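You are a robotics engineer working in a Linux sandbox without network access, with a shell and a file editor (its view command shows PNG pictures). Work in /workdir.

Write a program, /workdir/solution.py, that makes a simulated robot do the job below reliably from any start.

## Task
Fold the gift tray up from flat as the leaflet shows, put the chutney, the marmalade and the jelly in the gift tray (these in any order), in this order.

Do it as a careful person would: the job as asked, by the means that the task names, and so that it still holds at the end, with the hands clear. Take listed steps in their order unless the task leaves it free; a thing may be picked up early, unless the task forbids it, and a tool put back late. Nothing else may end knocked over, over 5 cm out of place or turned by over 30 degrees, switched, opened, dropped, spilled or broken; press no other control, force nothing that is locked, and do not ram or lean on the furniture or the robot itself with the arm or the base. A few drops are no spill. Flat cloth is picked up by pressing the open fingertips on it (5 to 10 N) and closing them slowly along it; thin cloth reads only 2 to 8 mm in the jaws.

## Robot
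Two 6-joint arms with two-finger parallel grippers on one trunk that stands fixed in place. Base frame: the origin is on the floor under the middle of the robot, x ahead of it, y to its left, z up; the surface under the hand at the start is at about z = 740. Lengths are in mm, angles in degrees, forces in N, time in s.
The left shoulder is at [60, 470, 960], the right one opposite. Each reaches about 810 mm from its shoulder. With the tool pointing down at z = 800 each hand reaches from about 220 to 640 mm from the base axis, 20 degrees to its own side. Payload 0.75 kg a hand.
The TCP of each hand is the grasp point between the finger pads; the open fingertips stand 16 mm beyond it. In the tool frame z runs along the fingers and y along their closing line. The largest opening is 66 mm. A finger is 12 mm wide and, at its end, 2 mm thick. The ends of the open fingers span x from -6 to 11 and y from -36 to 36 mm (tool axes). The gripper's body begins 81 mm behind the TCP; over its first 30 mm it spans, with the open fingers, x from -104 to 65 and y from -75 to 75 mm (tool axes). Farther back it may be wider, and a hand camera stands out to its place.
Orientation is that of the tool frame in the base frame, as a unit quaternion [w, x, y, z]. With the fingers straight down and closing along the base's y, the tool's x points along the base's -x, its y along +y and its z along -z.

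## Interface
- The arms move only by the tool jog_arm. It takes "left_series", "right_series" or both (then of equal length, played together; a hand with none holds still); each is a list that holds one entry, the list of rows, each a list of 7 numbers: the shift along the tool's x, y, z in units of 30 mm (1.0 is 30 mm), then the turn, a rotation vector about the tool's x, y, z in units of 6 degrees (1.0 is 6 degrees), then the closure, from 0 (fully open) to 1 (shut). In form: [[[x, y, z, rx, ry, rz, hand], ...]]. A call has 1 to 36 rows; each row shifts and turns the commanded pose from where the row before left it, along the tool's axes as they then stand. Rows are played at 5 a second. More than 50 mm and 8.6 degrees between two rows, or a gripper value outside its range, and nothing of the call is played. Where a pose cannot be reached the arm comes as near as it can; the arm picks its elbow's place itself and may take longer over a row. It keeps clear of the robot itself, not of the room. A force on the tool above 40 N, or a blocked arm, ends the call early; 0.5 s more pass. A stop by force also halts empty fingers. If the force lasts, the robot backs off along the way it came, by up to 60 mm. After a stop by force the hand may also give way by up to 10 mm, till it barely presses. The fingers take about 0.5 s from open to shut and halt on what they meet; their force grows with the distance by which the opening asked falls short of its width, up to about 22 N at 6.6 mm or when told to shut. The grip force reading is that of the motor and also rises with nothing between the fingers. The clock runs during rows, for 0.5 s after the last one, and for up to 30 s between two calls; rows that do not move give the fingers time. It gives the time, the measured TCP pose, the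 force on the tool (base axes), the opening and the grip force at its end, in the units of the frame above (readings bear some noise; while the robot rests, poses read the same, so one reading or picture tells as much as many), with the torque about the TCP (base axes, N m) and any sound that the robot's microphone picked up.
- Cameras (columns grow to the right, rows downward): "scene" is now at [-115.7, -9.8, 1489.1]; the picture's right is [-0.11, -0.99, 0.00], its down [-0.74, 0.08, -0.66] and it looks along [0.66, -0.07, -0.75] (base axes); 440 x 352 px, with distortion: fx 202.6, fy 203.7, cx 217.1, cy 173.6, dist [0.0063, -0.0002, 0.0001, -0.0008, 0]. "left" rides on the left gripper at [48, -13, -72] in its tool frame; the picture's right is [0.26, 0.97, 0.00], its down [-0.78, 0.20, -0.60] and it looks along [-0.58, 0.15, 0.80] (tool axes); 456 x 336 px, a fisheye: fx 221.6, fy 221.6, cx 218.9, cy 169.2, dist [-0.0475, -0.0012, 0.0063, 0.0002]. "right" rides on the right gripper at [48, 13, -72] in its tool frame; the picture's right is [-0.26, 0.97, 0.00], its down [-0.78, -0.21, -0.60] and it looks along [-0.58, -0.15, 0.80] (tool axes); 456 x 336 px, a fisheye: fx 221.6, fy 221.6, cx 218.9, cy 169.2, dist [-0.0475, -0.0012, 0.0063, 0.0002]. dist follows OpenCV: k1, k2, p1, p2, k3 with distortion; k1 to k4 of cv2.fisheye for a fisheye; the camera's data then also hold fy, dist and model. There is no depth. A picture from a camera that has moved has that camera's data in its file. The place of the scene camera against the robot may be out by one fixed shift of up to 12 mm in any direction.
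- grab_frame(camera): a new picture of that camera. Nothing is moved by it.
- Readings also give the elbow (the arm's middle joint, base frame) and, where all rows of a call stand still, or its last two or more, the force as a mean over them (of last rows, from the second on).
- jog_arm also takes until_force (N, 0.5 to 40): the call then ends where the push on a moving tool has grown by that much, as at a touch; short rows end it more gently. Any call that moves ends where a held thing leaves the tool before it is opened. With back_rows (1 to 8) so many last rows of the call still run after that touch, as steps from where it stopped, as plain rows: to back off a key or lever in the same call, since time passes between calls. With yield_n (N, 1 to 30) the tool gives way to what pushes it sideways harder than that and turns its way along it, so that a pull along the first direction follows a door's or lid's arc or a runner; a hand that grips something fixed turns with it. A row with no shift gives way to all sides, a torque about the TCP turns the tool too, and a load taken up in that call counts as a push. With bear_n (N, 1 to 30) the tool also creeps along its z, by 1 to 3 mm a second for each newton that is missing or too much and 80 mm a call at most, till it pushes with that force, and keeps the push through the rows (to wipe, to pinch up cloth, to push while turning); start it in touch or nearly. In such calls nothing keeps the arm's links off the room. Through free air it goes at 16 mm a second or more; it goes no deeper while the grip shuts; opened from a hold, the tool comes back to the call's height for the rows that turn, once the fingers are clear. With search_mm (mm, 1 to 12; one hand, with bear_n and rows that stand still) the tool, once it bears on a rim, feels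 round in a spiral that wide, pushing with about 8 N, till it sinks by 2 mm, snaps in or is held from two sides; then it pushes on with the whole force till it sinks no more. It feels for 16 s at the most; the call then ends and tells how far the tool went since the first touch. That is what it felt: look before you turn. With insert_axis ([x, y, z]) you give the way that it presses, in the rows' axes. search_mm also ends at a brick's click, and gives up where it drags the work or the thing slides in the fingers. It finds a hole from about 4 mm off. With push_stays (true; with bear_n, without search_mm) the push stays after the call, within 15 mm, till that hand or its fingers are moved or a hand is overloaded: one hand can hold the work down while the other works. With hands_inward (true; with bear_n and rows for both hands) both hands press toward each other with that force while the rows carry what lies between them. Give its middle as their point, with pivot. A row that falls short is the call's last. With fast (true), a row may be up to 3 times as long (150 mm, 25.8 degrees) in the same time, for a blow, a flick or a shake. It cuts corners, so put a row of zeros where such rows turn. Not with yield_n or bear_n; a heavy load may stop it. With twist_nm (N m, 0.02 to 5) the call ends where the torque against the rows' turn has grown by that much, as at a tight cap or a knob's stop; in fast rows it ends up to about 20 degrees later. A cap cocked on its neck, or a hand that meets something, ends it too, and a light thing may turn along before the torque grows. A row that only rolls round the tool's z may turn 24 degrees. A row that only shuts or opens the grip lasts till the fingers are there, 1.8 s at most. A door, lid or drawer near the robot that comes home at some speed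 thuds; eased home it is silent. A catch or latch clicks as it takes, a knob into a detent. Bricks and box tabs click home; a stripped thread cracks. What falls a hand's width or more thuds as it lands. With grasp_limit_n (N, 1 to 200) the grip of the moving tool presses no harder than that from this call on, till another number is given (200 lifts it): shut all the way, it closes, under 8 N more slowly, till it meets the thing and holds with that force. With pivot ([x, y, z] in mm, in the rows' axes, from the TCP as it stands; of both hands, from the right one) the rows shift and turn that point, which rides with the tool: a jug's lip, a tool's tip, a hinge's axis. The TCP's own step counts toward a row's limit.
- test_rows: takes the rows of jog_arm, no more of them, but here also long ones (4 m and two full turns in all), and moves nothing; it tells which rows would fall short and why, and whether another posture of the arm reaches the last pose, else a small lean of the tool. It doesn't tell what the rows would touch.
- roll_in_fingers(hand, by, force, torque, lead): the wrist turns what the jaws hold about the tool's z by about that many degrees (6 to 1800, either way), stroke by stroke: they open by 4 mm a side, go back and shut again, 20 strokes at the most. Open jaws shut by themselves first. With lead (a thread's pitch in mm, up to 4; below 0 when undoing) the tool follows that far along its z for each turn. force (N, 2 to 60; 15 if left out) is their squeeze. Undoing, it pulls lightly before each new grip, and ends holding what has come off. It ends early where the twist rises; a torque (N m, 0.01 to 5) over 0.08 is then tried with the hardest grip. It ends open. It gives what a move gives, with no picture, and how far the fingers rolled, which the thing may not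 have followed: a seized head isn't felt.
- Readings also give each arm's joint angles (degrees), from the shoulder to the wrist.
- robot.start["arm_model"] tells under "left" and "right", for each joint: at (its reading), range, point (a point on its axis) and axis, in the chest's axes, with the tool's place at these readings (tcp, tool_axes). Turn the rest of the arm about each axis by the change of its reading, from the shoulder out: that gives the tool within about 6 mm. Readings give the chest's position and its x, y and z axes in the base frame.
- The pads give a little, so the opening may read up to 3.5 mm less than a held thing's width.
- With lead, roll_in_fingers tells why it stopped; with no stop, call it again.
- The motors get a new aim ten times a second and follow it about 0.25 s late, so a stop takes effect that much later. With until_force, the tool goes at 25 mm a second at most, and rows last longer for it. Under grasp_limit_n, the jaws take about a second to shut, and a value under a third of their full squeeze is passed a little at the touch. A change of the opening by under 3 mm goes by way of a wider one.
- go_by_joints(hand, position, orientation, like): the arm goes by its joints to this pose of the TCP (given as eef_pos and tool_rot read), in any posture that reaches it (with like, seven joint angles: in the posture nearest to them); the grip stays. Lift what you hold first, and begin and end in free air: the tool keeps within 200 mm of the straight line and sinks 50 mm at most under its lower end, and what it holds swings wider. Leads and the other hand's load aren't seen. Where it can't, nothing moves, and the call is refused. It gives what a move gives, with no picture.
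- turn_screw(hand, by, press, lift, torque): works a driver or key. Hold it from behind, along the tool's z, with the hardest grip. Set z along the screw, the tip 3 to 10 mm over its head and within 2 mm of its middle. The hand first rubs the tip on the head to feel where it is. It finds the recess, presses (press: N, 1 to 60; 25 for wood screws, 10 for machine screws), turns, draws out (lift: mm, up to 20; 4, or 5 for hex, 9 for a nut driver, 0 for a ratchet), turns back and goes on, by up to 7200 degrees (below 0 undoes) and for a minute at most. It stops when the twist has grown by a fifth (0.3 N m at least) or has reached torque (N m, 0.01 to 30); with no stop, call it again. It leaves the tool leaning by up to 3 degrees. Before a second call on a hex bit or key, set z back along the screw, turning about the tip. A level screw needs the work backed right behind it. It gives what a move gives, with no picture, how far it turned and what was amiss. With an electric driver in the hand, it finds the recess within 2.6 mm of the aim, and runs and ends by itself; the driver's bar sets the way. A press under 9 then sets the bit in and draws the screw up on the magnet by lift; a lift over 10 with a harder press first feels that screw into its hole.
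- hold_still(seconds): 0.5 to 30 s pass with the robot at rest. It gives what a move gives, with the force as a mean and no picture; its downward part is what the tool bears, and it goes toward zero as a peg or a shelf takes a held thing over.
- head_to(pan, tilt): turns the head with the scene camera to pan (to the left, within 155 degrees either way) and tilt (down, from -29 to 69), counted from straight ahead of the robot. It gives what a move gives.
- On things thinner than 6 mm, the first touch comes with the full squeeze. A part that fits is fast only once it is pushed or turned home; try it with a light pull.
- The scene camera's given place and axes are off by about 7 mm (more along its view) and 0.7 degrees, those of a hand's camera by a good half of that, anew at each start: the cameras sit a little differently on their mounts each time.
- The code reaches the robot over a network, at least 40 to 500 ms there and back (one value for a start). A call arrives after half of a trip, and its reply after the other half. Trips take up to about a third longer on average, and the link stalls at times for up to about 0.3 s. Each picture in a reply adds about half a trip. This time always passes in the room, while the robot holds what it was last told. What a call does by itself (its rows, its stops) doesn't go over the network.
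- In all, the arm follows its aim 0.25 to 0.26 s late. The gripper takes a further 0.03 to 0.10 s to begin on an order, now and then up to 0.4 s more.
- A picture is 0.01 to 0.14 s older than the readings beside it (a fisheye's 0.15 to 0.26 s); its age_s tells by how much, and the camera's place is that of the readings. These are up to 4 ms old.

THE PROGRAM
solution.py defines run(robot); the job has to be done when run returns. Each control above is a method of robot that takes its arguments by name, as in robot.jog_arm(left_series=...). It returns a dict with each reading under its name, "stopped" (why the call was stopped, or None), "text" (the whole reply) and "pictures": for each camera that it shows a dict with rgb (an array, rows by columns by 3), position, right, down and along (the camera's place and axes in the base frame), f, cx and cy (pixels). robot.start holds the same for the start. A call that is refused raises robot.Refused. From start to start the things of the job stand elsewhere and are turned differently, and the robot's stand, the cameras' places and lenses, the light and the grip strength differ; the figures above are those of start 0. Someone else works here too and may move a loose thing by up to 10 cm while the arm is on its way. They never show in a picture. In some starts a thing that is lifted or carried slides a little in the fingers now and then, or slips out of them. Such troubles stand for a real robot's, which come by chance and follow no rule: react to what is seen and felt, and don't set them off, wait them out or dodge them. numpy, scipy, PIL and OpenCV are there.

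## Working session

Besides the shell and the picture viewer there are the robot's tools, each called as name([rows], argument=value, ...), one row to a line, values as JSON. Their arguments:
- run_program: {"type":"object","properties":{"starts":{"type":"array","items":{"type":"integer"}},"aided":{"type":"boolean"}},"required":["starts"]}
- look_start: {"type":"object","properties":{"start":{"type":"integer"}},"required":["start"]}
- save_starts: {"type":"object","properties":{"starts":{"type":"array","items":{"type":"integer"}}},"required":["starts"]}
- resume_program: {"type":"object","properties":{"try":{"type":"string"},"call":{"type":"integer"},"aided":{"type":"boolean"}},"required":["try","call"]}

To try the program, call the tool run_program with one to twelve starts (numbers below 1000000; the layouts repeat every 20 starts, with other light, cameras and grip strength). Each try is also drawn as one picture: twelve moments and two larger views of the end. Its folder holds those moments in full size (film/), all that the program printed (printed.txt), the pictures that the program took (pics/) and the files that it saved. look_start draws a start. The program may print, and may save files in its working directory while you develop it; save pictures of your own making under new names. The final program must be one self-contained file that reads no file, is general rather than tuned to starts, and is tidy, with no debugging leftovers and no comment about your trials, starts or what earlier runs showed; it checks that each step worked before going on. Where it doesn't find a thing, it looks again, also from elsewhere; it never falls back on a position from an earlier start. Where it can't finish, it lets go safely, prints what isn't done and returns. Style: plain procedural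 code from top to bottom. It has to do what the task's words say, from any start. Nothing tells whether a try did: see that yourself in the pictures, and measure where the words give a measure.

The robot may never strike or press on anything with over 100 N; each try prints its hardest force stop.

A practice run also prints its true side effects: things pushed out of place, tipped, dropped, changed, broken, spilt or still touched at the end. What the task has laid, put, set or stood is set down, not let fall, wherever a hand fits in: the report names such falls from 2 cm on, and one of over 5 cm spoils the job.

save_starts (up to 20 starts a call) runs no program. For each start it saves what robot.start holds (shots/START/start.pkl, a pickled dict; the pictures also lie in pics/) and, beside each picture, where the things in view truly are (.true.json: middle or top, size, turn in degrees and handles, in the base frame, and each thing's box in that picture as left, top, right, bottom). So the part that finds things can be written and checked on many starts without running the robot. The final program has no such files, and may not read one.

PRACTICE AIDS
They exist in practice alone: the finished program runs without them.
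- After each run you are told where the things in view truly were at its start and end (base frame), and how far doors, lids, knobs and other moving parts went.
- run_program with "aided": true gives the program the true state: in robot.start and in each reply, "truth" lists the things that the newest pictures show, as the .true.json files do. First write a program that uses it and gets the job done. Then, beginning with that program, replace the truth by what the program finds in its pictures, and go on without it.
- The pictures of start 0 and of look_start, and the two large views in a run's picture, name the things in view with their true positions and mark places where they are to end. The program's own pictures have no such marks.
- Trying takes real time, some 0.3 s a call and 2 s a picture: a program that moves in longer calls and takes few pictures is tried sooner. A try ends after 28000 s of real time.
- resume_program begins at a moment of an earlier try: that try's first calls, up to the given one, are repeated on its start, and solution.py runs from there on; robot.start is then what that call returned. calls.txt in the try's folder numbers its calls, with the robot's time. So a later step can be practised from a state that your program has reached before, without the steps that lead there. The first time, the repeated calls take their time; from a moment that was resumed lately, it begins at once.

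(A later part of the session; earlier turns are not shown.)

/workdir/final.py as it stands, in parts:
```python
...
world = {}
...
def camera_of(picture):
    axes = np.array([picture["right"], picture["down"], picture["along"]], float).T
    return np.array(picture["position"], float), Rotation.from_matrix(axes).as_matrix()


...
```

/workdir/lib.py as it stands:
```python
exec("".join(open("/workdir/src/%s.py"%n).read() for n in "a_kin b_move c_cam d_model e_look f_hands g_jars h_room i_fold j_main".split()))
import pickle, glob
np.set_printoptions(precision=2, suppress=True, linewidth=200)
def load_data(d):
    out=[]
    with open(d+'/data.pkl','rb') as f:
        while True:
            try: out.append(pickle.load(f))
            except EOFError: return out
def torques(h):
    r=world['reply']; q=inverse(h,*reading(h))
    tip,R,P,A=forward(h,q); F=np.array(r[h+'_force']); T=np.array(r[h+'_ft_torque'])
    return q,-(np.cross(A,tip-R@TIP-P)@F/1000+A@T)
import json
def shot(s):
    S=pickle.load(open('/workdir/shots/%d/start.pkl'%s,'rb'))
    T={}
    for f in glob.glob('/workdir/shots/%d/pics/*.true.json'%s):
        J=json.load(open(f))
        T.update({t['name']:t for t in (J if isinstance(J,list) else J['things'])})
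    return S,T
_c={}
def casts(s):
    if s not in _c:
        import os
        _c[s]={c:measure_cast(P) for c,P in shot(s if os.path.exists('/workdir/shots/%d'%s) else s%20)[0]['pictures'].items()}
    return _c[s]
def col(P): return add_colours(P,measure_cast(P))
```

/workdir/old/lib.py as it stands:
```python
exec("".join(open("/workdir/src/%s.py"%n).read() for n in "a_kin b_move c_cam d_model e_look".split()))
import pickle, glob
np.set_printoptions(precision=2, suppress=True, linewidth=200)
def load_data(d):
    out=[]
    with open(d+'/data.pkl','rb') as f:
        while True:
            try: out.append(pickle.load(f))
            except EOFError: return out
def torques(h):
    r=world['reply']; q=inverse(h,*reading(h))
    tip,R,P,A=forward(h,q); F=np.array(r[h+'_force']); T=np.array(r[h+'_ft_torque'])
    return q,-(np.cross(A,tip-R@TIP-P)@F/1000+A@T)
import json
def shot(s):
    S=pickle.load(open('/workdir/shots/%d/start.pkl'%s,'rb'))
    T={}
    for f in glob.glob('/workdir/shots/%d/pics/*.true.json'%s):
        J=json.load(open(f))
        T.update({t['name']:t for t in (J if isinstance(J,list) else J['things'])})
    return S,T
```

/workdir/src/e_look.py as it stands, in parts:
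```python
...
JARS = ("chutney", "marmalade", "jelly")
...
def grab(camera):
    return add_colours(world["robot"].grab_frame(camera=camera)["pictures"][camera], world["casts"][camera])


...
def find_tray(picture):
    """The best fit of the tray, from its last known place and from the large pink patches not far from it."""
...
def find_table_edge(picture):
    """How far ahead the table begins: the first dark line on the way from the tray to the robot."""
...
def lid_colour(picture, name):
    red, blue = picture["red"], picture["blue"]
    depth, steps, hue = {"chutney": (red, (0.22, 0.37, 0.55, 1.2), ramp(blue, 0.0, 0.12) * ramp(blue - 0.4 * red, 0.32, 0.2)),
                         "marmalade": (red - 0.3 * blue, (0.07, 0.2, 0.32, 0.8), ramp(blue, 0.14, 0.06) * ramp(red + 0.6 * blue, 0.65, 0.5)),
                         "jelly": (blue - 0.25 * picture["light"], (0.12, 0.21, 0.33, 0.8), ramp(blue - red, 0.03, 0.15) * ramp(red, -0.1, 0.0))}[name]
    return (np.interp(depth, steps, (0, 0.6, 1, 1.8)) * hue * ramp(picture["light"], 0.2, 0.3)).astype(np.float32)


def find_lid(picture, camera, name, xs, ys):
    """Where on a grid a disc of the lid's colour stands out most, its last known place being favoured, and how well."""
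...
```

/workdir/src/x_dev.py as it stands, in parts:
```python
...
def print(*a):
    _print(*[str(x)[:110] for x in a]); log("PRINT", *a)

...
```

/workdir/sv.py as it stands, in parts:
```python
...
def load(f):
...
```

run_program(starts=[256,236,276,220,221,224,225,253,259,187], aided=true)

```text
start 256: the program ran to its end; ended at 804 s after 337 calls; force stops 0; side effects: none; picture: runs/059_start256/film.png
truly, at the start (base frame, mm): gift tray middle [479.0, -100.0, 741.0], turned -90.0 degrees; chutney middle [476.0, 433.0, 771.0], turned 82.0 degrees; gift tray inside top [483.0, -100.0, 743.0], turned -90.0 degrees; marmalade middle [663.0, -235.0, 771.0], turned 56.0 degrees; jelly middle [519.0, -344.0, 771.0], turned 169.0 degrees; gift tray left front ear middle [399.0, 43.0, 741.0], turned to -0.0 degrees (shut 90.0, open 0.0); gift tray front wall middle [397.0, -100.0, 741.0], turned to -0.0 degrees (shut 90.0, open 0.0); gift tray left outer wall middle [479.0, 43.0, 741.0], turned to 0.0 degrees (shut 90.0, open 0.0); gift tray left wall top middle [479.0, 69.0, 741.0], turned to -0.0 degrees (shut 90.0, open 0.0); gift tray left inner wall middle [480.0, 94.0, 741.0], turned to -0.0 degrees (shut 90.0, open 0.0); gift tray left back ear middle [560.0, 42.0, 741.0], turned to 0.0 degrees (shut 90.0, open 0.0); gift tray back wall middle [560.0, -101.0, 741.0], turned to -0.0 degrees (shut 90.0, open 0.0); gift tray right front ear middle [398.0, -243.0, 741.0], turned to 0.0 degrees (shut 90.0, open 0.0)
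truly, at the end (base frame, mm): gift tray middle [430.0, 19.0, 741.0], turned -90.0 degrees; chutney middle [428.0, 85.0, 774.0], turned 29.0 degrees; gift tray inside top [434.0, 19.0, 743.0], turned -90.0 degrees; marmalade middle [433.0, 18.0, 774.0], turned 82.0 degrees; jelly middle [431.0, -49.0, 774.0], turned -159.0 degrees; gift tray left wall top middle [429.0, 136.0, 786.0], turned to 91.9 degrees (shut 90.0, open 0.0); gift tray left front ear middle [396.0, 136.0, 763.0], turned to 89.5 degrees (shut 90.0, open 0.0); gift tray left outer wall middle [429.0, 140.0, 764.0], turned to 89.3 degrees (shut 90.0, open 0.0); gift tray left inner wall middle [429.0, 132.0, 764.0], turned to 87.2 degrees (shut 90.0, open 0.0); gift tray right wall top middle [430.0, -99.0, 786.0], turned to 89.9 degrees (shut 90.0, open 0.0); gift tray right outer wall middle [430.0, -103.0, 764.0], turned to 89.3 degrees (shut 90.0, open 0.0); gift tray right inner wall middle [430.0, -95.0, 764.0], turned to 89.2 degrees (shut 90.0, open 0.0); gift tray right back ear middle [465.0, -99.0, 764.0], turned to 89.5 degrees (shut 90.0, open 0.0)
truly, parts that move: gift tray left front ear turns from 90 (shut) to 0 (open) degrees: -0 at the start, -77.8 to 168.6 on the way, 89.5 at the end; gift tray front wall turns from 90 (shut) to 0 (open) degrees: -0 at the start, -0 to 160.7 on the way, 89.7 at the end; gift tray left outer wall turns from 90 (shut) to 0 (open) degrees: 0 at the start, 0 to 90.6 on the way, 89.3 at the end; gift tray left wall top turns from 90 (shut) to 0 (open) degrees: -0 at the start, -0.2 to 98.5 on the way, 91.9 at the end; gift tray left inner wall turns from 90 (shut) to 0 (open) degrees: -0 at the start, -0 to 109.9 on the way, 87.2 at the end; gift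 tray left back ear turns from 90 (shut) to 0 (open) degrees: 0 at the start, -62.7 to 172 on the way, 89.5 at the end; gift tray back wall turns from 90 (shut) to 0 (open) degrees: -0 at the start, -0 to 157.6 on the way, 86.4 at the end; gift tray right front ear turns from 90 (shut) to 0 (open) degrees: 0 at the start, -77.8 to 164.8 on the way, 89.5 at the end
The tray is folded and holds the three jars.

start 236: the program ran to its end; ended at 866 s after 317 calls; force stops 0; side effects: none; picture: runs/059_start236/film.png
truly, at the start (base frame, mm): gift tray middle [479.0, -101.0, 741.0], turned -90.0 degrees; chutney middle [476.0, 433.0, 771.0], turned 82.0 degrees; gift tray inside top [483.0, -101.0, 743.0], turned -90.0 degrees; marmalade middle [663.0, -235.0, 771.0], turned 56.0 degrees; jelly middle [519.0, -345.0, 771.0], turned 169.0 degrees; gift tray right front ear middle [397.0, -243.0, 741.0], turned to 0.0 degrees (shut 90.0, open 0.0); gift tray right wall top middle [478.0, -270.0, 741.0], turned to -0.0 degrees (shut 90.0, open 0.0); gift tray right outer wall middle [478.0, -244.0, 741.0], turned to 0.0 degrees (shut 90.0, open 0.0); gift tray right inner wall middle [477.0, -295.0, 741.0], turned to -0.0 degrees (shut 90.0, open 0.0); gift tray left front ear middle [399.0, 43.0, 741.0], turned to -0.0 degrees (shut 90.0, open 0.0); gift tray right back ear middle [558.0, -244.0, 741.0], turned to -0.0 degrees (shut 90.0, open 0.0); gift tray left wall top middle [479.0, 69.0, 741.0], turned to -0.0 degrees (shut 90.0, open 0.0); gift tray left outer wall middle [479.0, 43.0, 741.0], turned to 0.0 degrees (shut 90.0, open 0.0); gift tray left inner wall middle [480.0, 94.0, 741.0], turned to -0.0 degrees (shut 90.0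, open 0.0); gift tray front wall middle [397.0, -100.0, 741.0], turned to -0.0 degrees (shut 90.0, open 0.0); gift tray back wall middle [560.0, -101.0, 741.0], turned to -0.0 degrees (shut 90.0, open 0.0)
truly, at the end (base frame, mm): gift tray middle [428.0, 9.0, 741.0], turned -91.0 degrees; chutney middle [429.0, 77.0, 774.0], turned 25.0 degrees; gift tray inside top [432.0, 9.0, 743.0], turned -91.0 degrees; marmalade middle [428.0, 7.0, 774.0], turned 86.0 degrees; jelly middle [428.0, -61.0, 774.0], turned -161.0 degrees; gift tray left wall top middle [431.0, 127.0, 786.0], turned to 92.0 degrees (shut 90.0, open 0.0); gift tray left front ear middle [398.0, 128.0, 763.0], turned to 89.5 degrees (shut 90.0, open 0.0); gift tray right wall top middle [425.0, -108.0, 786.0], turned to 89.8 degrees (shut 90.0, open 0.0); gift tray left outer wall middle [432.0, 130.0, 764.0], turned to 89.3 degrees (shut 90.0, open 0.0); gift tray right outer wall middle [425.0, -112.0, 764.0], turned to 89.3 degrees (shut 90.0, open 0.0); gift tray left inner wall middle [431.0, 123.0, 764.0], turned to 87.1 degrees (shut 90.0, open 0.0); gift tray right inner wall middle [426.0, -105.0, 764.0], turned to 89.3 degrees (shut 90.0, open 0.0); gift tray left back ear middle [466.0, 126.0, 764.0], turned to 89.5 degrees (shut 90.0, open 0.0); gift tray right back ear middle [460.0, -109.0, 764.0], turned to 89.5 degrees (shut 90.0, open 0.0)
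truly, parts that move: gift tray right front ear turns from 90 (shut) to 0 (open) degrees: 0 at the start, -78.3 to 164.4 on the way, 89.5 at the end; gift tray right wall top turns from 90 (shut) to 0 (open) degrees: -0 at the start, -0.1 to 98.4 on the way, 89.8 at the end; gift tray right outer wall turns from 90 (shut) to 0 (open) degrees: 0 at the start, 0 to 90.4 on the way, 89.3 at the end; gift tray right inner wall turns from 90 (shut) to 0 (open) degrees: -0 at the start, -0 to 109.3 on the way, 89.3 at the end; gift tray left front ear turns from 90 (shut) to 0 (open) degrees: -0 at the start, -78.3 to 171 on the way, 89.5 at the end; gift tray right back ear turns from 90 (shut) to 0 (open) degrees: -0 at the start, -73.1 to 172 on the way, 89.5 at the end; gift tray left wall top turns from 90 (shut) to 0 (open) degrees: -0 at the start, -0.1 to 98.9 on the way, 92 at the end; gift tray left outer wall turns from 90 (shut) to 0 (open) degrees: 0 at the start, -0.1 to 90.6 on the way, 89.3 at the end
The tray is folded and holds the three jars.

start 276: the program ran to its end; ended at 833 s after 339 calls; force stops 0; side effects: none; picture: runs/059_start276/film.png
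truly, at the start (base frame, mm): gift tray middle [479.0, -101.0, 741.0], turned -90.0 degrees; chutney middle [476.0, 433.0, 771.0], turned 82.0 degrees; gift tray inside top [483.0, -101.0, 743.0], turned -90.0 degrees; marmalade middle [663.0, -235.0, 771.0], turned 56.0 degrees; jelly middle [519.0, -345.0, 771.0], turned 169.0 degrees; gift tray front wall middle [397.0, -100.0, 741.0], turned to -0.0 degrees (shut 90.0, open 0.0); gift tray right front ear middle [397.0, -243.0, 741.0], turned to 0.0 degrees (shut 90.0, open 0.0); gift tray right outer wall middle [478.0, -244.0, 741.0], turned to 0.0 degrees (shut 90.0, open 0.0); gift tray left front ear middle [399.0, 43.0, 741.0], turned to -0.0 degrees (shut 90.0, open 0.0); gift tray right wall top middle [478.0, -270.0, 741.0], turned to -0.0 degrees (shut 90.0, open 0.0); gift tray right inner wall middle [477.0, -295.0, 741.0], turned to -0.0 degrees (shut 90.0, open 0.0); gift tray left inner wall middle [480.0, 94.0, 741.0], turned to -0.0 degrees (shut 90.0, open 0.0); gift tray left wall top middle [479.0, 69.0, 741.0], turned to -0.0 degrees (shut 90.0, open 0.0); gift tray left outer wall middle [479.0, 43.0, 741.0], turned to 0.0 degrees (shut 90.0, open 0.0); gift tray back wall middle [560.0, -101.0, 741.0], turned to -0.0 degrees (shut 90.0, open 0.0); gift tray right back ear middle [558.0, -244.0, 741.0], turned to -0.0 degrees (shut 90.0, open 0.0)
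truly, at the end (base frame, mm): gift tray middle [424.0, 14.0, 741.0], turned -91.0 degrees; chutney middle [424.0, 79.0, 774.0], turned 13.0 degrees; gift tray inside top [428.0, 14.0, 743.0], turned -91.0 degrees; marmalade middle [425.0, 17.0, 774.0], turned 84.0 degrees; jelly middle [423.0, -51.0, 774.0], turned -141.0 degrees; gift tray left wall top middle [426.0, 132.0, 786.0], turned to 91.1 degrees (shut 90.0, open 0.0); gift tray left outer wall middle [426.0, 135.0, 764.0], turned to 89.3 degrees (shut 90.0, open 0.0); gift tray left inner wall middle [426.0, 128.0, 764.0], turned to 88.0 degrees (shut 90.0, open 0.0); gift tray right wall top middle [423.0, -104.0, 786.0], turned to 89.1 degrees (shut 90.0, open 0.0); gift tray right outer wall middle [423.0, -107.0, 764.0], turned to 89.3 degrees (shut 90.0, open 0.0); gift tray right inner wall middle [423.0, -100.0, 764.0], turned to 90.0 degrees (shut 90.0, open 0.0); gift tray right back ear middle [457.0, -104.0, 764.0], turned to 89.5 degrees (shut 90.0, open 0.0)
truly, parts that move: gift tray front wall turns from 90 (shut) to 0 (open) degrees: -0 at the start, -0.1 to 160.6 on the way, 90 at the end; gift tray right front ear turns from 90 (shut) to 0 (open) degrees: 0 at the start, -77.6 to 165.2 on the way, 89.5 at the end; gift tray right outer wall turns from 90 (shut) to 0 (open) degrees: 0 at the start, 0 to 90.5 on the way, 89.3 at the end; gift tray left front ear turns from 90 (shut) to 0 (open) degrees: -0 at the start, -77.6 to 168.9 on the way, 89.5 at the end; gift tray right wall top turns from 90 (shut) to 0 (open) degrees: -0 at the start, -0.1 to 99.1 on the way, 89.1 at the end; gift tray right inner wall turns from 90 (shut) to 0 (open) degrees: -0 at the start, -0 to 110.5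 on the way, 90 at the end; gift tray left inner wall turns from 90 (shut) to 0 (open) degrees: -0 at the start, -0 to 109.3 on the way, 88 at the end; gift tray left wall top turns from 90 (shut) to 0 (open) degrees: -0 at the start, -0.2 to 98.7 on the way, 91.1 at the end
The tray is folded and holds the three jars.

start 220: the program ran to its end; ended at 788 s after 319 calls; force stops 0; side effects: none; picture: runs/059_start220/film.png
truly, at the start (base frame, mm): gift tray middle [491.0, -93.0, 741.0], turned 85.0 degrees; chutney middle [350.0, 295.0, 771.0], turned 95.0 degrees; gift tray inside top [487.0, -92.0, 743.0], turned 85.0 degrees; marmalade middle [350.0, -329.0, 771.0], turned 153.0 degrees; jelly middle [350.0, -497.0, 771.0], turned 42.0 degrees; gift tray left back ear middle [400.0, -229.0, 741.0], turned to 0.0 degrees (shut 90.0, open 0.0); gift tray left inner wall middle [476.0, -287.0, 741.0], turned to -0.0 degrees (shut 90.0, open 0.0); gift tray left wall top middle [478.0, -261.0, 741.0], turned to -0.0 degrees (shut 90.0, open 0.0); gift tray left outer wall middle [480.0, -236.0, 741.0], turned to 0.0 degrees (shut 90.0, open 0.0); gift tray right back ear middle [422.0, 56.0, 741.0], turned to -0.0 degrees (shut 90.0, open 0.0); gift tray back wall middle [409.0, -86.0, 741.0], turned to -0.0 degrees (shut 90.0, open 0.0); gift tray left front ear middle [560.0, -241.0, 741.0], turned to -0.0 degrees (shut 90.0, open 0.0); gift tray right outer wall middle [502.0, 51.0, 741.0], turned to 0.0 degrees (shut 90.0, open 0.0); gift tray right wall top middle [504.0, 76.0, 741.0], turned to -0.0 degrees (shut 90.0, open 0.0); gift tray right inner wall middle [506.0, 102.0, 741.0], turned to -0.0 degrees (shut 90.0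, open 0.0); gift tray right front ear middle [582.0, 44.0, 741.0], turned to 0.0 degrees (shut 90.0, open 0.0)
truly, at the end (base frame, mm): gift tray middle [396.0, 1.0, 741.0], turned 88.0 degrees; chutney middle [399.0, 66.0, 774.0], turned 82.0 degrees; gift tray inside top [392.0, 2.0, 743.0], turned 88.0 degrees; marmalade middle [399.0, 2.0, 774.0], turned -151.0 degrees; jelly middle [397.0, -66.0, 774.0], turned 97.0 degrees; gift tray right wall top middle [400.0, 119.0, 786.0], turned to 90.2 degrees (shut 90.0, open 0.0); gift tray left wall top middle [392.0, -116.0, 786.0], turned to 90.7 degrees (shut 90.0, open 0.0); gift tray right back ear middle [365.0, 120.0, 764.0], turned to 89.5 degrees (shut 90.0, open 0.0); gift tray right outer wall middle [400.0, 122.0, 764.0], turned to 89.3 degrees (shut 90.0, open 0.0); gift tray left outer wall middle [391.0, -120.0, 764.0], turned to 89.3 degrees (shut 90.0, open 0.0); gift tray right inner wall middle [399.0, 115.0, 764.0], turned to 88.9 degrees (shut 90.0, open 0.0); gift tray left inner wall middle [392.0, -112.0, 764.0], turned to 88.4 degrees (shut 90.0, open 0.0); gift tray left front ear middle [426.0, -117.0, 764.0], turned to 89.5 degrees (shut 90.0, open 0.0); gift tray right front ear middle [435.0, 118.0, 764.0], turned to 89.5 degrees (shut 90.0, open 0.0)
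truly, parts that move: gift tray left back ear turns from 90 (shut) to 0 (open) degrees: 0 at the start, -76.6 to 162.8 on the way, 89.5 at the end; gift tray left inner wall turns from 90 (shut) to 0 (open) degrees: -0 at the start, -0 to 110.1 on the way, 88.4 at the end; gift tray left wall top turns from 90 (shut) to 0 (open) degrees: -0 at the start, -0.1 to 99 on the way, 90.7 at the end; gift tray left outer wall turns from 90 (shut) to 0 (open) degrees: 0 at the start, 0 to 90.3 on the way, 89.3 at the end; gift tray right back ear turns from 90 (shut) to 0 (open) degrees: -0 at the start, -76.6 to 170.2 on the way, 89.5 at the end; gift tray back wall turns from 90 (shut) to 0 (open) degrees: -0 at the start, -0 to 160.3 on the way, 88.1 at the end; gift tray left front ear turns from 90 (shut) to 0 (open) degrees: -0 at the start, -74.2 to 172 on the way, 89.5 at the end; gift tray right outer wall turns from 90 (shut) to 0 (open) degrees: 0 at the start, 0 to 90.3 on the way, 89.3 at the end
The tray is folded and holds the three jars.

start 221: the program ran to its end; ended at 713 s after 280 calls; force stops 0; side effects: none; picture: runs/059_start221/film.png
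truly, at the start (base frame, mm): gift tray middle [450.0, -56.0, 741.0], turned -52.0 degrees; chutney middle [508.0, 376.0, 771.0], turned -123.0 degrees; gift tray inside top [454.0, -54.0, 743.0], turned -52.0 degrees; marmalade middle [412.0, -390.0, 771.0], turned 8.0 degrees; jelly middle [584.0, -380.0, 771.0], turned -107.0 degrees; gift tray left outer wall middle [362.0, 57.0, 741.0], turned to 0.0 degrees (shut 90.0, open 0.0); gift tray left wall top middle [346.0, 78.0, 741.0], turned to -0.0 degrees (shut 90.0, open 0.0); gift tray left inner wall middle [331.0, 98.0, 741.0], turned to -0.0 degrees (shut 90.0, open 0.0); gift tray left front ear middle [299.0, 7.0, 741.0], turned to -0.0 degrees (shut 90.0, open 0.0); gift tray left back ear middle [426.0, 106.0, 741.0], turned to 0.0 degrees (shut 90.0, open 0.0); gift tray front wall middle [386.0, -106.0, 741.0], turned to -0.0 degrees (shut 90.0, open 0.0); gift tray right front ear middle [475.0, -218.0, 741.0], turned to 0.0 degrees (shut 90.0, open 0.0); gift tray back wall middle [515.0, -6.0, 741.0], turned to -0.0 degrees (shut 90.0, open 0.0); gift tray right outer wall middle [539.0, -169.0, 741.0], turned to 0.0 degrees (shut 90.0, open 0.0); gift tray right wall top middle [555.0, -190.0, 741.0], turned to -0.0 degrees (shut 90.0, open 0.0); gift tray right inner wall middle [570.0, -210.0, 741.0], turned to -0.0 degrees (shut 90.0, open 0.0)
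truly, at the end (base frame, mm): gift tray middle [408.0, 3.0, 741.0], turned -89.0 degrees; chutney middle [404.0, 71.0, 774.0], turned -176.0 degrees; gift tray inside top [412.0, 3.0, 743.0], turned -89.0 degrees; marmalade middle [410.0, -62.0, 774.0], turned 43.0 degrees; jelly middle [409.0, 7.0, 774.0], turned -64.0 degrees; gift tray left wall top middle [406.0, 121.0, 786.0], turned to 89.1 degrees (shut 90.0, open 0.0); gift tray right wall top middle [410.0, -115.0, 786.0], turned to 92.2 degrees (shut 90.0, open 0.0); gift tray left front ear middle [372.0, 120.0, 763.0], turned to 89.5 degrees (shut 90.0, open 0.0); gift tray left outer wall middle [406.0, 124.0, 764.0], turned to 89.3 degrees (shut 90.0, open 0.0); gift tray right outer wall middle [410.0, -118.0, 764.0], turned to 89.3 degrees (shut 90.0, open 0.0); gift tray left inner wall middle [406.0, 117.0, 764.0], turned to 90.0 degrees (shut 90.0, open 0.0); gift tray right inner wall middle [410.0, -111.0, 764.0], turned to 86.9 degrees (shut 90.0, open 0.0); gift tray left back ear middle [441.0, 121.0, 764.0], turned to 89.5 degrees (shut 90.0, open 0.0); gift tray right back ear middle [445.0, -114.0, 764.0], turned to 89.5 degrees (shut 90.0, open 0.0)
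truly, parts that move: gift tray left outer wall turns from 90 (shut) to 0 (open) degrees: 0 at the start, -0.1 to 90.5 on the way, 89.3 at the end; gift tray left wall top turns from 90 (shut) to 0 (open) degrees: -0 at the start, -0 to 96.9 on the way, 89.1 at the end; gift tray left inner wall turns from 90 (shut) to 0 (open) degrees: -0 at the start, -0 to 110 on the way, 90 at the end; gift tray left front ear turns from 90 (shut) to 0 (open) degrees: -0 at the start, -75.9 to 172 on the way, 89.5 at the end; gift tray left back ear turns from 90 (shut) to 0 (open) degrees: 0 at the start, -73 to 172 on the way, 89.5 at the end; gift tray front wall turns from 90 (shut) to 0 (open) degrees: -0 at the start, -0 to 160.1 on the way, 89.4 at the end; gift tray right front ear turns from 90 (shut) to 0 (open) degrees: 0 at the start, -75.9 to 161.8 on the way, 89.5 at the end; gift tray back wall turns from 90 (shut) to 0 (open) degrees: -0 at the start, -0 to 159.9 on the way, 86 at the end
The tray is folded and holds the three jars.

start 224: the program ran to its end; ended at 1092 s after 417 calls; force stops 2, the hardest at 40 N; side effects: none; picture: runs/059_start224/film.png
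truly, at the start (base frame, mm): gift tray middle [472.0, -28.0, 741.0], turned 74.0 degrees; chutney middle [328.0, 214.0, 771.0], turned 35.0 degrees; gift tray inside top [468.0, -27.0, 743.0], turned 74.0 degrees; marmalade middle [350.0, -241.0, 771.0], turned -160.0 degrees; jelly middle [558.0, -337.0, 771.0], turned -43.0 degrees; gift tray back wall middle [393.0, -6.0, 741.0], turned to -0.0 degrees (shut 90.0, open 0.0); gift tray right back ear middle [433.0, 131.0, 741.0], turned to -0.0 degrees (shut 90.0, open 0.0); gift tray left inner wall middle [420.0, -216.0, 741.0], turned to -0.0 degrees (shut 90.0, open 0.0); gift tray left back ear middle [356.0, -145.0, 741.0], turned to 0.0 degrees (shut 90.0, open 0.0); gift tray left wall top middle [426.0, -192.0, 741.0], turned to -0.0 degrees (shut 90.0, open 0.0); gift tray left outer wall middle [433.0, -167.0, 741.0], turned to 0.0 degrees (shut 90.0, open 0.0); gift tray right outer wall middle [510.0, 110.0, 741.0], turned to 0.0 degrees (shut 90.0, open 0.0); gift tray right wall top middle [517.0, 135.0, 741.0], turned to -0.0 degrees (shut 90.0, open 0.0); gift tray left front ear middle [511.0, -188.0, 741.0], turned to -0.0 degrees (shut 90.0, open 0.0); gift tray right inner wall middle [524.0, 159.0, 741.0], turned to -0.0 degrees (shut 90.0, open 0.0); gift tray front wall middle [551.0, -50.0, 741.0], turned to -0.0 degrees (shut 90.0, open 0.0)
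truly, at the end (base frame, mm): gift tray middle [395.0, 8.0, 741.0], turned 93.0 degrees; chutney middle [396.0, 73.0, 774.0], turned 26.0 degrees; gift tray inside top [391.0, 8.0, 743.0], turned 93.0 degrees; marmalade middle [397.0, 8.0, 774.0], turned -115.0 degrees; jelly middle [402.0, -61.0, 774.0], turned 7.0 degrees; gift tray right wall top middle [389.0, 126.0, 786.0], turned to 90.7 degrees (shut 90.0, open 0.0); gift tray right outer wall middle [389.0, 129.0, 764.0], turned to 89.3 degrees (shut 90.0, open 0.0); gift tray right inner wall middle [389.0, 122.0, 764.0], turned to 88.4 degrees (shut 90.0, open 0.0); gift tray left wall top middle [402.0, -110.0, 786.0], turned to 90.4 degrees (shut 90.0, open 0.0); gift tray left outer wall middle [402.0, -113.0, 764.0], turned to 89.3 degrees (shut 90.0, open 0.0); gift tray left inner wall middle [402.0, -106.0, 764.0], turned to 88.7 degrees (shut 90.0, open 0.0); gift tray left front ear middle [437.0, -108.0, 764.0], turned to 89.5 degrees (shut 90.0, open 0.0)
truly, parts that move: gift tray back wall turns from 90 (shut) to 0 (open) degrees: -0 at the start, -0 to 160.7 on the way, 89.4 at the end; gift tray right back ear turns from 90 (shut) to 0 (open) degrees: -0 at the start, -78 to 169 on the way, 89.5 at the end; gift tray left inner wall turns from 90 (shut) to 0 (open) degrees: -0 at the start, -0 to 109.8 on the way, 88.7 at the end; gift tray left back ear turns from 90 (shut) to 0 (open) degrees: 0 at the start, -78 to 162.5 on the way, 89.5 at the end; gift tray left wall top turns from 90 (shut) to 0 (open) degrees: -0 at the start, -0.1 to 99 on the way, 90.4 at the end; gift tray left outer wall turns from 90 (shut) to 0 (open) degrees: 0 at the start, 0 to 90.3 on the way, 89.3 at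 the end; gift tray right outer wall turns from 90 (shut) to 0 (open) degrees: 0 at the start, 0 to 90 on the way, 89.3 at the end; gift tray right wall top turns from 90 (shut) to 0 (open) degrees: -0 at the start, -0 to 98.3 on the way, 90.7 at the end
loosen the far wall: not done yet
raise the far wall: stopped in row 8 (right hand): the force on the tool passed its limit at 40 N (the reading
raise the far wall: stopped in row 13 (right hand): the force on the tool passed its limit at 40 N (the readin
The tray is folded and holds the three jars.

start 225: the program ran to its end; ended at 94 s after 86 calls; force stops 0; side effects: none; picture: runs/059_start225/film.png
truly, at the start (base frame, mm): gift tray middle [503.0, 22.0, 741.0], turned -79.0 degrees; chutney middle [574.0, 400.0, 771.0], turned 115.0 degrees; gift tray inside top [507.0, 23.0, 743.0], turned -79.0 degrees; marmalade middle [320.0, 33.0, 771.0], turned 25.0 degrees; jelly middle [353.0, -216.0, 771.0], turned -105.0 degrees; gift tray left front ear middle [396.0, 146.0, 741.0], turned to -0.0 degrees (shut 90.0, open 0.0); gift tray left inner wall middle [464.0, 213.0, 741.0], turned to -0.0 degrees (shut 90.0, open 0.0); gift tray left wall top middle [469.0, 188.0, 741.0], turned to -0.0 degrees (shut 90.0, open 0.0); gift tray left outer wall middle [475.0, 162.0, 741.0], turned to 0.0 degrees (shut 90.0, open 0.0); gift tray right front ear middle [452.0, -134.0, 741.0], turned to 0.0 degrees (shut 90.0, open 0.0); gift tray front wall middle [423.0, 6.0, 741.0], turned to -0.0 degrees (shut 90.0, open 0.0); gift tray left back ear middle [553.0, 178.0, 741.0], turned to 0.0 degrees (shut 90.0, open 0.0); gift tray right outer wall middle [531.0, -119.0, 741.0], turned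 to 0.0 degrees (shut 90.0, open 0.0); gift tray right wall top middle [536.0, -144.0, 741.0], turned to -0.0 degrees (shut 90.0, open 0.0); gift tray right inner wall middle [541.0, -169.0, 741.0], turned to -0.0 degrees (shut 90.0, open 0.0); gift tray back wall middle [583.0, 38.0, 741.0], turned to -0.0 degrees (shut 90.0, open 0.0)
truly, at the end (base frame, mm): gift tray middle [503.0, 22.0, 741.0], turned -79.0 degrees; chutney middle [574.0, 400.0, 771.0], turned 115.0 degrees; gift tray inside top [507.0, 23.0, 743.0], turned -79.0 degrees; marmalade middle [320.0, 33.0, 771.0], turned 25.0 degrees; jelly middle [353.0, -216.0, 771.0], turned -105.0 degrees; gift tray left inner wall middle [464.0, 213.0, 741.0], turned to -0.0 degrees (shut 90.0, open 0.0); gift tray left wall top middle [469.0, 188.0, 741.0], turned to -0.0 degrees (shut 90.0, open 0.0); gift tray left front ear middle [396.0, 146.0, 741.0], turned to -0.0 degrees (shut 90.0, open 0.0); gift tray left outer wall middle [475.0, 162.0, 741.0], turned to 0.0 degrees (shut 90.0, open 0.0); gift tray right front ear middle [452.0, -134.0, 741.0], turned to 0.0 degrees (shut 90.0, open 0.0); gift tray right inner wall middle [541.0, -169.0, 741.0], turned to -0.0 degrees (shut 90.0, open 0.0); gift tray left back ear middle [553.0, 178.0, 741.0], turned to 0.0 degrees (shut 90.0, open 0.0); gift tray right wall top middle [536.0, -144.0, 741.0], turned to -0.0 degrees (shut 90.0, open 0.0); gift tray right outer wall middle [531.0, -119.0, 741.0], turned to 0.0 degrees (shut 90.0, open 0.0)
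truly, parts that move: gift tray left front ear turns from 90 (shut) to 0 (open) degrees: -0 at the start, -0 to -0 on the way, -0 at the end; gift tray left inner wall turns from 90 (shut) to 0 (open) degrees: -0 at the start, -0 to -0 on the way, -0 at the end; gift tray left wall top turns from 90 (shut) to 0 (open) degrees: -0 at the start, -0 to -0 on the way, -0 at the end; gift tray left outer wall turns from 90 (shut) to 0 (open) degrees: 0 at the start, 0 to 0 on the way, 0 at the end; gift tray right front ear turns from 90 (shut) to 0 (open) degrees: 0 at the start, 0 to 0 on the way, 0 at the end; gift tray front wall turns from 90 (shut) to 0 (open) degrees: -0 at the start, -0 to -0 on the way, -0 at the end; gift tray left back ear turns from 90 (shut) to 0 (open) degrees: 0 at the start, 0 to 0 on the way, 0 at the end; gift tray right outer wall turns from 90 (shut) to 0 (open) degrees: 0 at the start, 0 to 0 on the way, 0 at the end
loosen the far wall: the tray or a jar is not to be seen
loosen the far wall: the tray or a jar is not to be seen
loosen the far wall: the tray or a jar is not to be seen
loosen the far wall: the tray or a jar is not to be seen
loosen the far wall: the tray or a jar is not to be seen
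loosen the far wall: the tray or a jar is not to be seen
Stopped: could not loosen the far wall. Not done: folding the tray, putting the chutney in, putting the marmal

start 253: the program ran to its end; ended at 743 s after 305 calls; force stops 0; side effects: none; picture: runs/059_start253/film.png
truly, at the start (base frame, mm): gift tray middle [512.0, -23.0, 741.0], turned -95.0 degrees; chutney middle [324.0, 114.0, 771.0], turned 35.0 degrees; gift tray inside top [516.0, -23.0, 743.0], turned -95.0 degrees; marmalade middle [544.0, -394.0, 771.0], turned -107.0 degrees; jelly middle [394.0, -358.0, 771.0], turned 80.0 degrees; gift tray front wall middle [431.0, -16.0, 741.0], turned to -0.0 degrees (shut 90.0, open 0.0); gift tray left front ear middle [443.0, 126.0, 741.0], turned to -0.0 degrees (shut 90.0, open 0.0); gift tray left outer wall middle [524.0, 120.0, 741.0], turned to 0.0 degrees (shut 90.0, open 0.0); gift tray left wall top middle [526.0, 146.0, 741.0], turned to -0.0 degrees (shut 90.0, open 0.0); gift tray right front ear middle [421.0, -159.0, 741.0], turned to 0.0 degrees (shut 90.0, open 0.0); gift tray right inner wall middle [497.0, -217.0, 741.0], turned to -0.0 degrees (shut 90.0, open 0.0); gift tray left inner wall middle [528.0, 171.0, 741.0], turned to -0.0 degrees (shut 90.0, open 0.0); gift tray right wall top middle [499.0, -191.0, 741.0], turned to -0.0 degrees (shut 90.0, open 0.0); gift tray right outer wall middle [501.0, -166.0, 741.0], turned to 0.0 degrees (shut 90.0, open 0.0); gift tray left back ear middle [603.0, 113.0, 741.0], turned to 0.0 degrees (shut 90.0, open 0.0); gift tray back wall middle [593.0, -29.0, 741.0], turned to -0.0 degrees (shut 90.0, open 0.0)
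truly, at the end (base frame, mm): gift tray middle [410.0, -2.0, 741.0], turned -90.0 degrees; chutney middle [412.0, 66.0, 774.0], turned 26.0 degrees; gift tray inside top [414.0, -2.0, 743.0], turned -90.0 degrees; marmalade middle [407.0, -68.0, 774.0], turned -65.0 degrees; jelly middle [407.0, 2.0, 774.0], turned 119.0 degrees; gift tray left wall top middle [411.0, 115.0, 786.0], turned to 89.3 degrees (shut 90.0, open 0.0); gift tray right wall top middle [410.0, -120.0, 786.0], turned to 90.5 degrees (shut 90.0, open 0.0); gift tray left outer wall middle [411.0, 119.0, 764.0], turned to 89.3 degrees (shut 90.0, open 0.0); gift tray right outer wall middle [410.0, -123.0, 764.0], turned to 89.3 degrees (shut 90.0, open 0.0); gift tray left inner wall middle [411.0, 112.0, 764.0], turned to 89.8 degrees (shut 90.0, open 0.0); gift tray right inner wall middle [410.0, -116.0, 764.0], turned to 88.6 degrees (shut 90.0, open 0.0); gift tray left back ear middle [446.0, 115.0, 764.0], turned to 89.5 degrees (shut 90.0, open 0.0); gift tray right back ear middle [445.0, -120.0, 764.0], turned to 89.5 degrees (shut 90.0, open 0.0)
truly, parts that move: gift tray front wall turns from 90 (shut) to 0 (open) degrees: -0 at the start, -0 to 160.6 on the way, 89.4 at the end; gift tray left front ear turns from 90 (shut) to 0 (open) degrees: -0 at the start, -77.4 to 172 on the way, 89.5 at the end; gift tray left outer wall turns from 90 (shut) to 0 (open) degrees: 0 at the start, 0 to 89.9 on the way, 89.3 at the end; gift tray left wall top turns from 90 (shut) to 0 (open) degrees: -0 at the start, -0 to 98.1 on the way, 89.3 at the end; gift tray right front ear turns from 90 (shut) to 0 (open) degrees: 0 at the start, -77.4 to 162.4 on the way, 89.5 at the end; gift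 tray right inner wall turns from 90 (shut) to 0 (open) degrees: -0 at the start, -0 to 110 on the way, 88.6 at the end; gift tray left inner wall turns from 90 (shut) to 0 (open) degrees: -0 at the start, -0 to 110 on the way, 89.8 at the end; gift tray right wall top turns from 90 (shut) to 0 (open) degrees: -0 at the start, -0 to 98.4 on the way, 90.5 at the end
The tray is folded and holds the three jars.

start 259: the program ran to its end; ended at 760 s after 278 calls; force stops 0; side effects: none; picture: runs/059_start259/film.png
truly, at the start (base frame, mm): gift tray middle [422.0, 58.0, 741.0], turned -107.0 degrees; chutney middle [592.0, 334.0, 771.0], turned 44.0 degrees; gift tray inside top [426.0, 57.0, 743.0], turned -107.0 degrees; marmalade middle [359.0, -387.0, 771.0], turned -114.0 degrees; jelly middle [522.0, -304.0, 771.0], turned 49.0 degrees; gift tray front wall middle [344.0, 82.0, 741.0], turned to -0.0 degrees (shut 90.0, open 0.0); gift tray right inner wall middle [365.0, -128.0, 741.0], turned to -0.0 degrees (shut 90.0, open 0.0); gift tray right wall top middle [372.0, -104.0, 741.0], turned to -0.0 degrees (shut 90.0, open 0.0); gift tray left front ear middle [387.0, 218.0, 741.0], turned to -0.0 degrees (shut 90.0, open 0.0); gift tray right outer wall middle [380.0, -79.0, 741.0], turned to 0.0 degrees (shut 90.0, open 0.0); gift tray right front ear middle [303.0, -56.0, 741.0], turned to 0.0 degrees (shut 90.0, open 0.0); gift tray right back ear middle [457.0, -102.0, 741.0], turned to -0.0 degrees (shut 90.0, open 0.0); gift tray left outer wall middle [464.0, 195.0, 741.0], turned to 0.0 degrees (shut 90.0, open 0.0); gift tray back wall middle [500.0, 34.0, 741.0], turned to -0.0 degrees (shut 90.0, open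 0.0); gift tray left wall top middle [471.0, 220.0, 741.0], turned to -0.0 degrees (shut 90.0, open 0.0); gift tray left inner wall middle [478.0, 244.0, 741.0], turned to -0.0 degrees (shut 90.0, open 0.0)
truly, at the end (base frame, mm): gift tray middle [399.0, 7.0, 741.0], turned -96.0 degrees; chutney middle [409.0, 75.0, 774.0], turned -7.0 degrees; gift tray inside top [403.0, 6.0, 743.0], turned -96.0 degrees; marmalade middle [396.0, -58.0, 774.0], turned -80.0 degrees; jelly middle [399.0, 8.0, 774.0], turned 83.0 degrees; gift tray left wall top middle [412.0, 124.0, 786.0], turned to 89.7 degrees (shut 90.0, open 0.0); gift tray left front ear middle [378.0, 127.0, 763.0], turned to 89.5 degrees (shut 90.0, open 0.0); gift tray right wall top middle [387.0, -111.0, 786.0], turned to 89.4 degrees (shut 90.0, open 0.0); gift tray left outer wall middle [412.0, 127.0, 764.0], turned to 89.3 degrees (shut 90.0, open 0.0); gift tray right outer wall middle [387.0, -114.0, 764.0], turned to 89.3 degrees (shut 90.0, open 0.0); gift tray left inner wall middle [411.0, 120.0, 764.0], turned to 89.4 degrees (shut 90.0, open 0.0); gift tray right inner wall middle [387.0, -107.0, 764.0], turned to 89.7 degrees (shut 90.0, open 0.0); gift tray right back ear middle [421.0, -114.0, 764.0], turned to 89.5 degrees (shut 90.0, open 0.0); gift tray left back ear middle [446.0, 120.0, 764.0], turned to 89.5 degrees (shut 90.0, open 0.0)
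truly, parts that move: gift tray front wall turns from 90 (shut) to 0 (open) degrees: -0 at the start, -0 to 160.8 on the way, 88.7 at the end; gift tray right inner wall turns from 90 (shut) to 0 (open) degrees: -0 at the start, -0 to 109 on the way, 89.7 at the end; gift tray right wall top turns from 90 (shut) to 0 (open) degrees: -0 at the start, -0.5 to 98.4 on the way, 89.4 at the end; gift tray left front ear turns from 90 (shut) to 0 (open) degrees: -0 at the start, -78.1 to 172 on the way, 89.5 at the end; gift tray right outer wall turns from 90 (shut) to 0 (open) degrees: 0 at the start, -0.1 to 89.9 on the way, 89.3 at the end; gift tray right front ear turns from 90 (shut) to 0 (open) degrees: 0 at the start, -78.1 to 167.7 on the way, 89.5 at the end; gift tray right back ear turns from 90 (shut) to 0 (open) degrees: -0 at the start, -75 to 172 on the way, 89.5 at the end; gift tray left outer wall turns from 90 (shut) to 0 (open) degrees: 0 at the start, 0 to 89.9 on the way, 89.3 at the end
The tray is folded and holds the three jars.

start 187: the program ran to its end; ended at 821 s after 346 calls; force stops 0; side effects: none; picture: runs/059_start187/film.png
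truly, at the start (base frame, mm): gift tray middle [373.0, -82.0, 741.0], turned -86.0 degrees; chutney middle [445.0, 259.0, 771.0], turned -23.0 degrees; gift tray inside top [377.0, -81.0, 743.0], turned -86.0 degrees; marmalade middle [546.0, -201.0, 771.0], turned 76.0 degrees; jelly middle [421.0, -435.0, 771.0], turned 110.0 degrees; gift tray left front ear middle [284.0, 56.0, 741.0], turned to -0.0 degrees (shut 90.0, open 0.0); gift tray right front ear middle [301.0, -229.0, 741.0], turned to 0.0 degrees (shut 90.0, open 0.0); gift tray left outer wall middle [364.0, 62.0, 741.0], turned to 0.0 degrees (shut 90.0, open 0.0); gift tray left wall top middle [362.0, 87.0, 741.0], turned to -0.0 degrees (shut 90.0, open 0.0); gift tray right inner wall middle [385.0, -276.0, 741.0], turned to -0.0 degrees (shut 90.0, open 0.0); gift tray left inner wall middle [361.0, 113.0, 741.0], turned to -0.0 degrees (shut 90.0, open 0.0); gift tray right wall top middle [383.0, -251.0, 741.0], turned to -0.0 degrees (shut 90.0, open 0.0); gift tray right outer wall middle [381.0, -225.0, 741.0], turned to 0.0 degrees (shut 90.0, open 0.0); gift tray front wall middle [291.0, -87.0, 741.0], turned to -0.0 degrees (shut 90.0, open 0.0); gift tray left back ear middle [444.0, 66.0, 741.0], turned to 0.0 degrees (shut 90.0, open 0.0); gift tray right back ear middle [462.0, -219.0, 741.0], turned to -0.0 degrees (shut 90.0, open 0.0)
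truly, at the end (base frame, mm): gift tray middle [387.0, 3.0, 741.0], turned -89.0 degrees; chutney middle [384.0, 69.0, 774.0], turned -58.0 degrees; gift tray inside top [391.0, 3.0, 743.0], turned -89.0 degrees; marmalade middle [388.0, 3.0, 774.0], turned 102.0 degrees; jelly middle [393.0, -61.0, 774.0], turned 154.0 degrees; gift tray left wall top middle [386.0, 121.0, 786.0], turned to 91.7 degrees (shut 90.0, open 0.0); gift tray right wall top middle [388.0, -114.0, 786.0], turned to 90.0 degrees (shut 90.0, open 0.0); gift tray left front ear middle [352.0, 121.0, 763.0], turned to 89.5 degrees (shut 90.0, open 0.0); gift tray left outer wall middle [386.0, 125.0, 764.0], turned to 89.3 degrees (shut 90.0, open 0.0); gift tray right outer wall middle [388.0, -118.0, 764.0], turned to 89.3 degrees (shut 90.0, open 0.0); gift tray left inner wall middle [386.0, 117.0, 764.0], turned to 87.4 degrees (shut 90.0, open 0.0); gift tray right inner wall middle [388.0, -110.0, 764.0], turned to 89.1 degrees (shut 90.0, open 0.0); gift tray left back ear middle [421.0, 121.0, 764.0], turned to 89.5 degrees (shut 90.0, open 0.0); gift tray right back ear middle [423.0, -114.0, 764.0], turned to 89.5 degrees (shut 90.0, open 0.0)
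truly, parts that move: gift tray left front ear turns from 90 (shut) to 0 (open) degrees: -0 at the start, -78.3 to 170.6 on the way, 89.5 at the end; gift tray right front ear turns from 90 (shut) to 0 (open) degrees: 0 at the start, -78.3 to 163.7 on the way, 89.5 at the end; gift tray left outer wall turns from 90 (shut) to 0 (open) degrees: 0 at the start, -0.1 to 90.4 on the way, 89.3 at the end; gift tray left wall top turns from 90 (shut) to 0 (open) degrees: -0 at the start, -0.2 to 98.3 on the way, 91.7 at the end; gift tray right inner wall turns from 90 (shut) to 0 (open) degrees: -0 at the start, -0 to 104.3 on the way, 89.1 at the end; gift tray left inner wall turns from 90 (shut) to 0 (open) degrees: -0 at the start, -0 to 109 on the way, 87.4 at the end; gift tray right wall top turns from 90 (shut) to 0 (open) degrees: -0 at the start, -0 to 98.5 on the way, 90 at the end; gift tray right outer wall turns from 90 (shut) to 0 (open) degrees: 0 at the start, 0 to 90.4 on the way, 89.3 at the end
loosen the far wall: not done yet
The tray is folded and holds the three jars.
```

```bash
cd /workdir && cat > t50.py <<'E'
from sv import *
ims=[]
for n in (1,2,3,4):
    S=load('runs/059_start225/snap_%03d.pkl'%n); P=grab('scene')
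    sc,o,ax=find_tray(P); print(n,world['casts']['scene'],round(sc,2),o, world.get('edge'))
    if o is not None:
        world.setdefault('origin',o); world.setdefault('edge',find_table_edge(P))
    world.setdefault('edge',250)
    cam=camera_of(P)
    cols=[lid_colour(P,name) for name in JARS]
    for name in ("jelly", "chutney", "marmalade"):
        print('  ',name,*find_lid(P,cam,name,np.arange(world["edge"] - 15, 760, 3.0), np.arange(-620, 620, 3.0)))
    if n<3: ims.append(np.hstack([P['rgb'][...,::-1],np.uint8(np.clip(np.dstack(cols[::-1])*140,0,255)),np.uint8(np.dstack([P['pink']]*3)*255)]))
cv2.imwrite('v/a.png',np.vstack(ims))
E
python3 t50.py
```

```text
1 (np.float32(-0.060573578), np.float32(0.13582604)) 0.06 [ 530.26 -240.13  740.  ] None
   jelly [ 304.26 -206.    740.  ] 0.0011192282
   chutney [ 304.26 -206.    740.  ] 0.047558803
   marmalade [526.26 376.   740.  ] 0.69405067
2 (np.float32(-0.060573578), np.float32(0.13582604)) 0.08 [ 529.84 -204.11  740.  ] None
   jelly [ 305.84 -212.    740.  ] 0.0053232056
   chutney [536.84 382.   740.  ] 0.09172787
   marmalade [524.84 376.   740.  ] 0.6291791
3 (np.float32(-0.060573578), np.float32(0.13582604)) 0.05 [ 528.53 -214.18  740.  ] None
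   jelly [ 310.53 -206.    740.  ] 0.030664442
   chutney [ 310.53 -206.    740.  ] 0.07278614
   marmalade [523.53 379.   740.  ] 0.68362004
4 (np.float32(-0.060573578), np.float32(0.13582604)) 0.3 [379.14 322.5  740.  ] None
   jelly [ 308.14 -206.    740.  ] 0.0073308335
   chutney [539.14 382.   740.  ] 0.13099454
   marmalade [ 518.14 -554.    740.  ] 0.71815604
```

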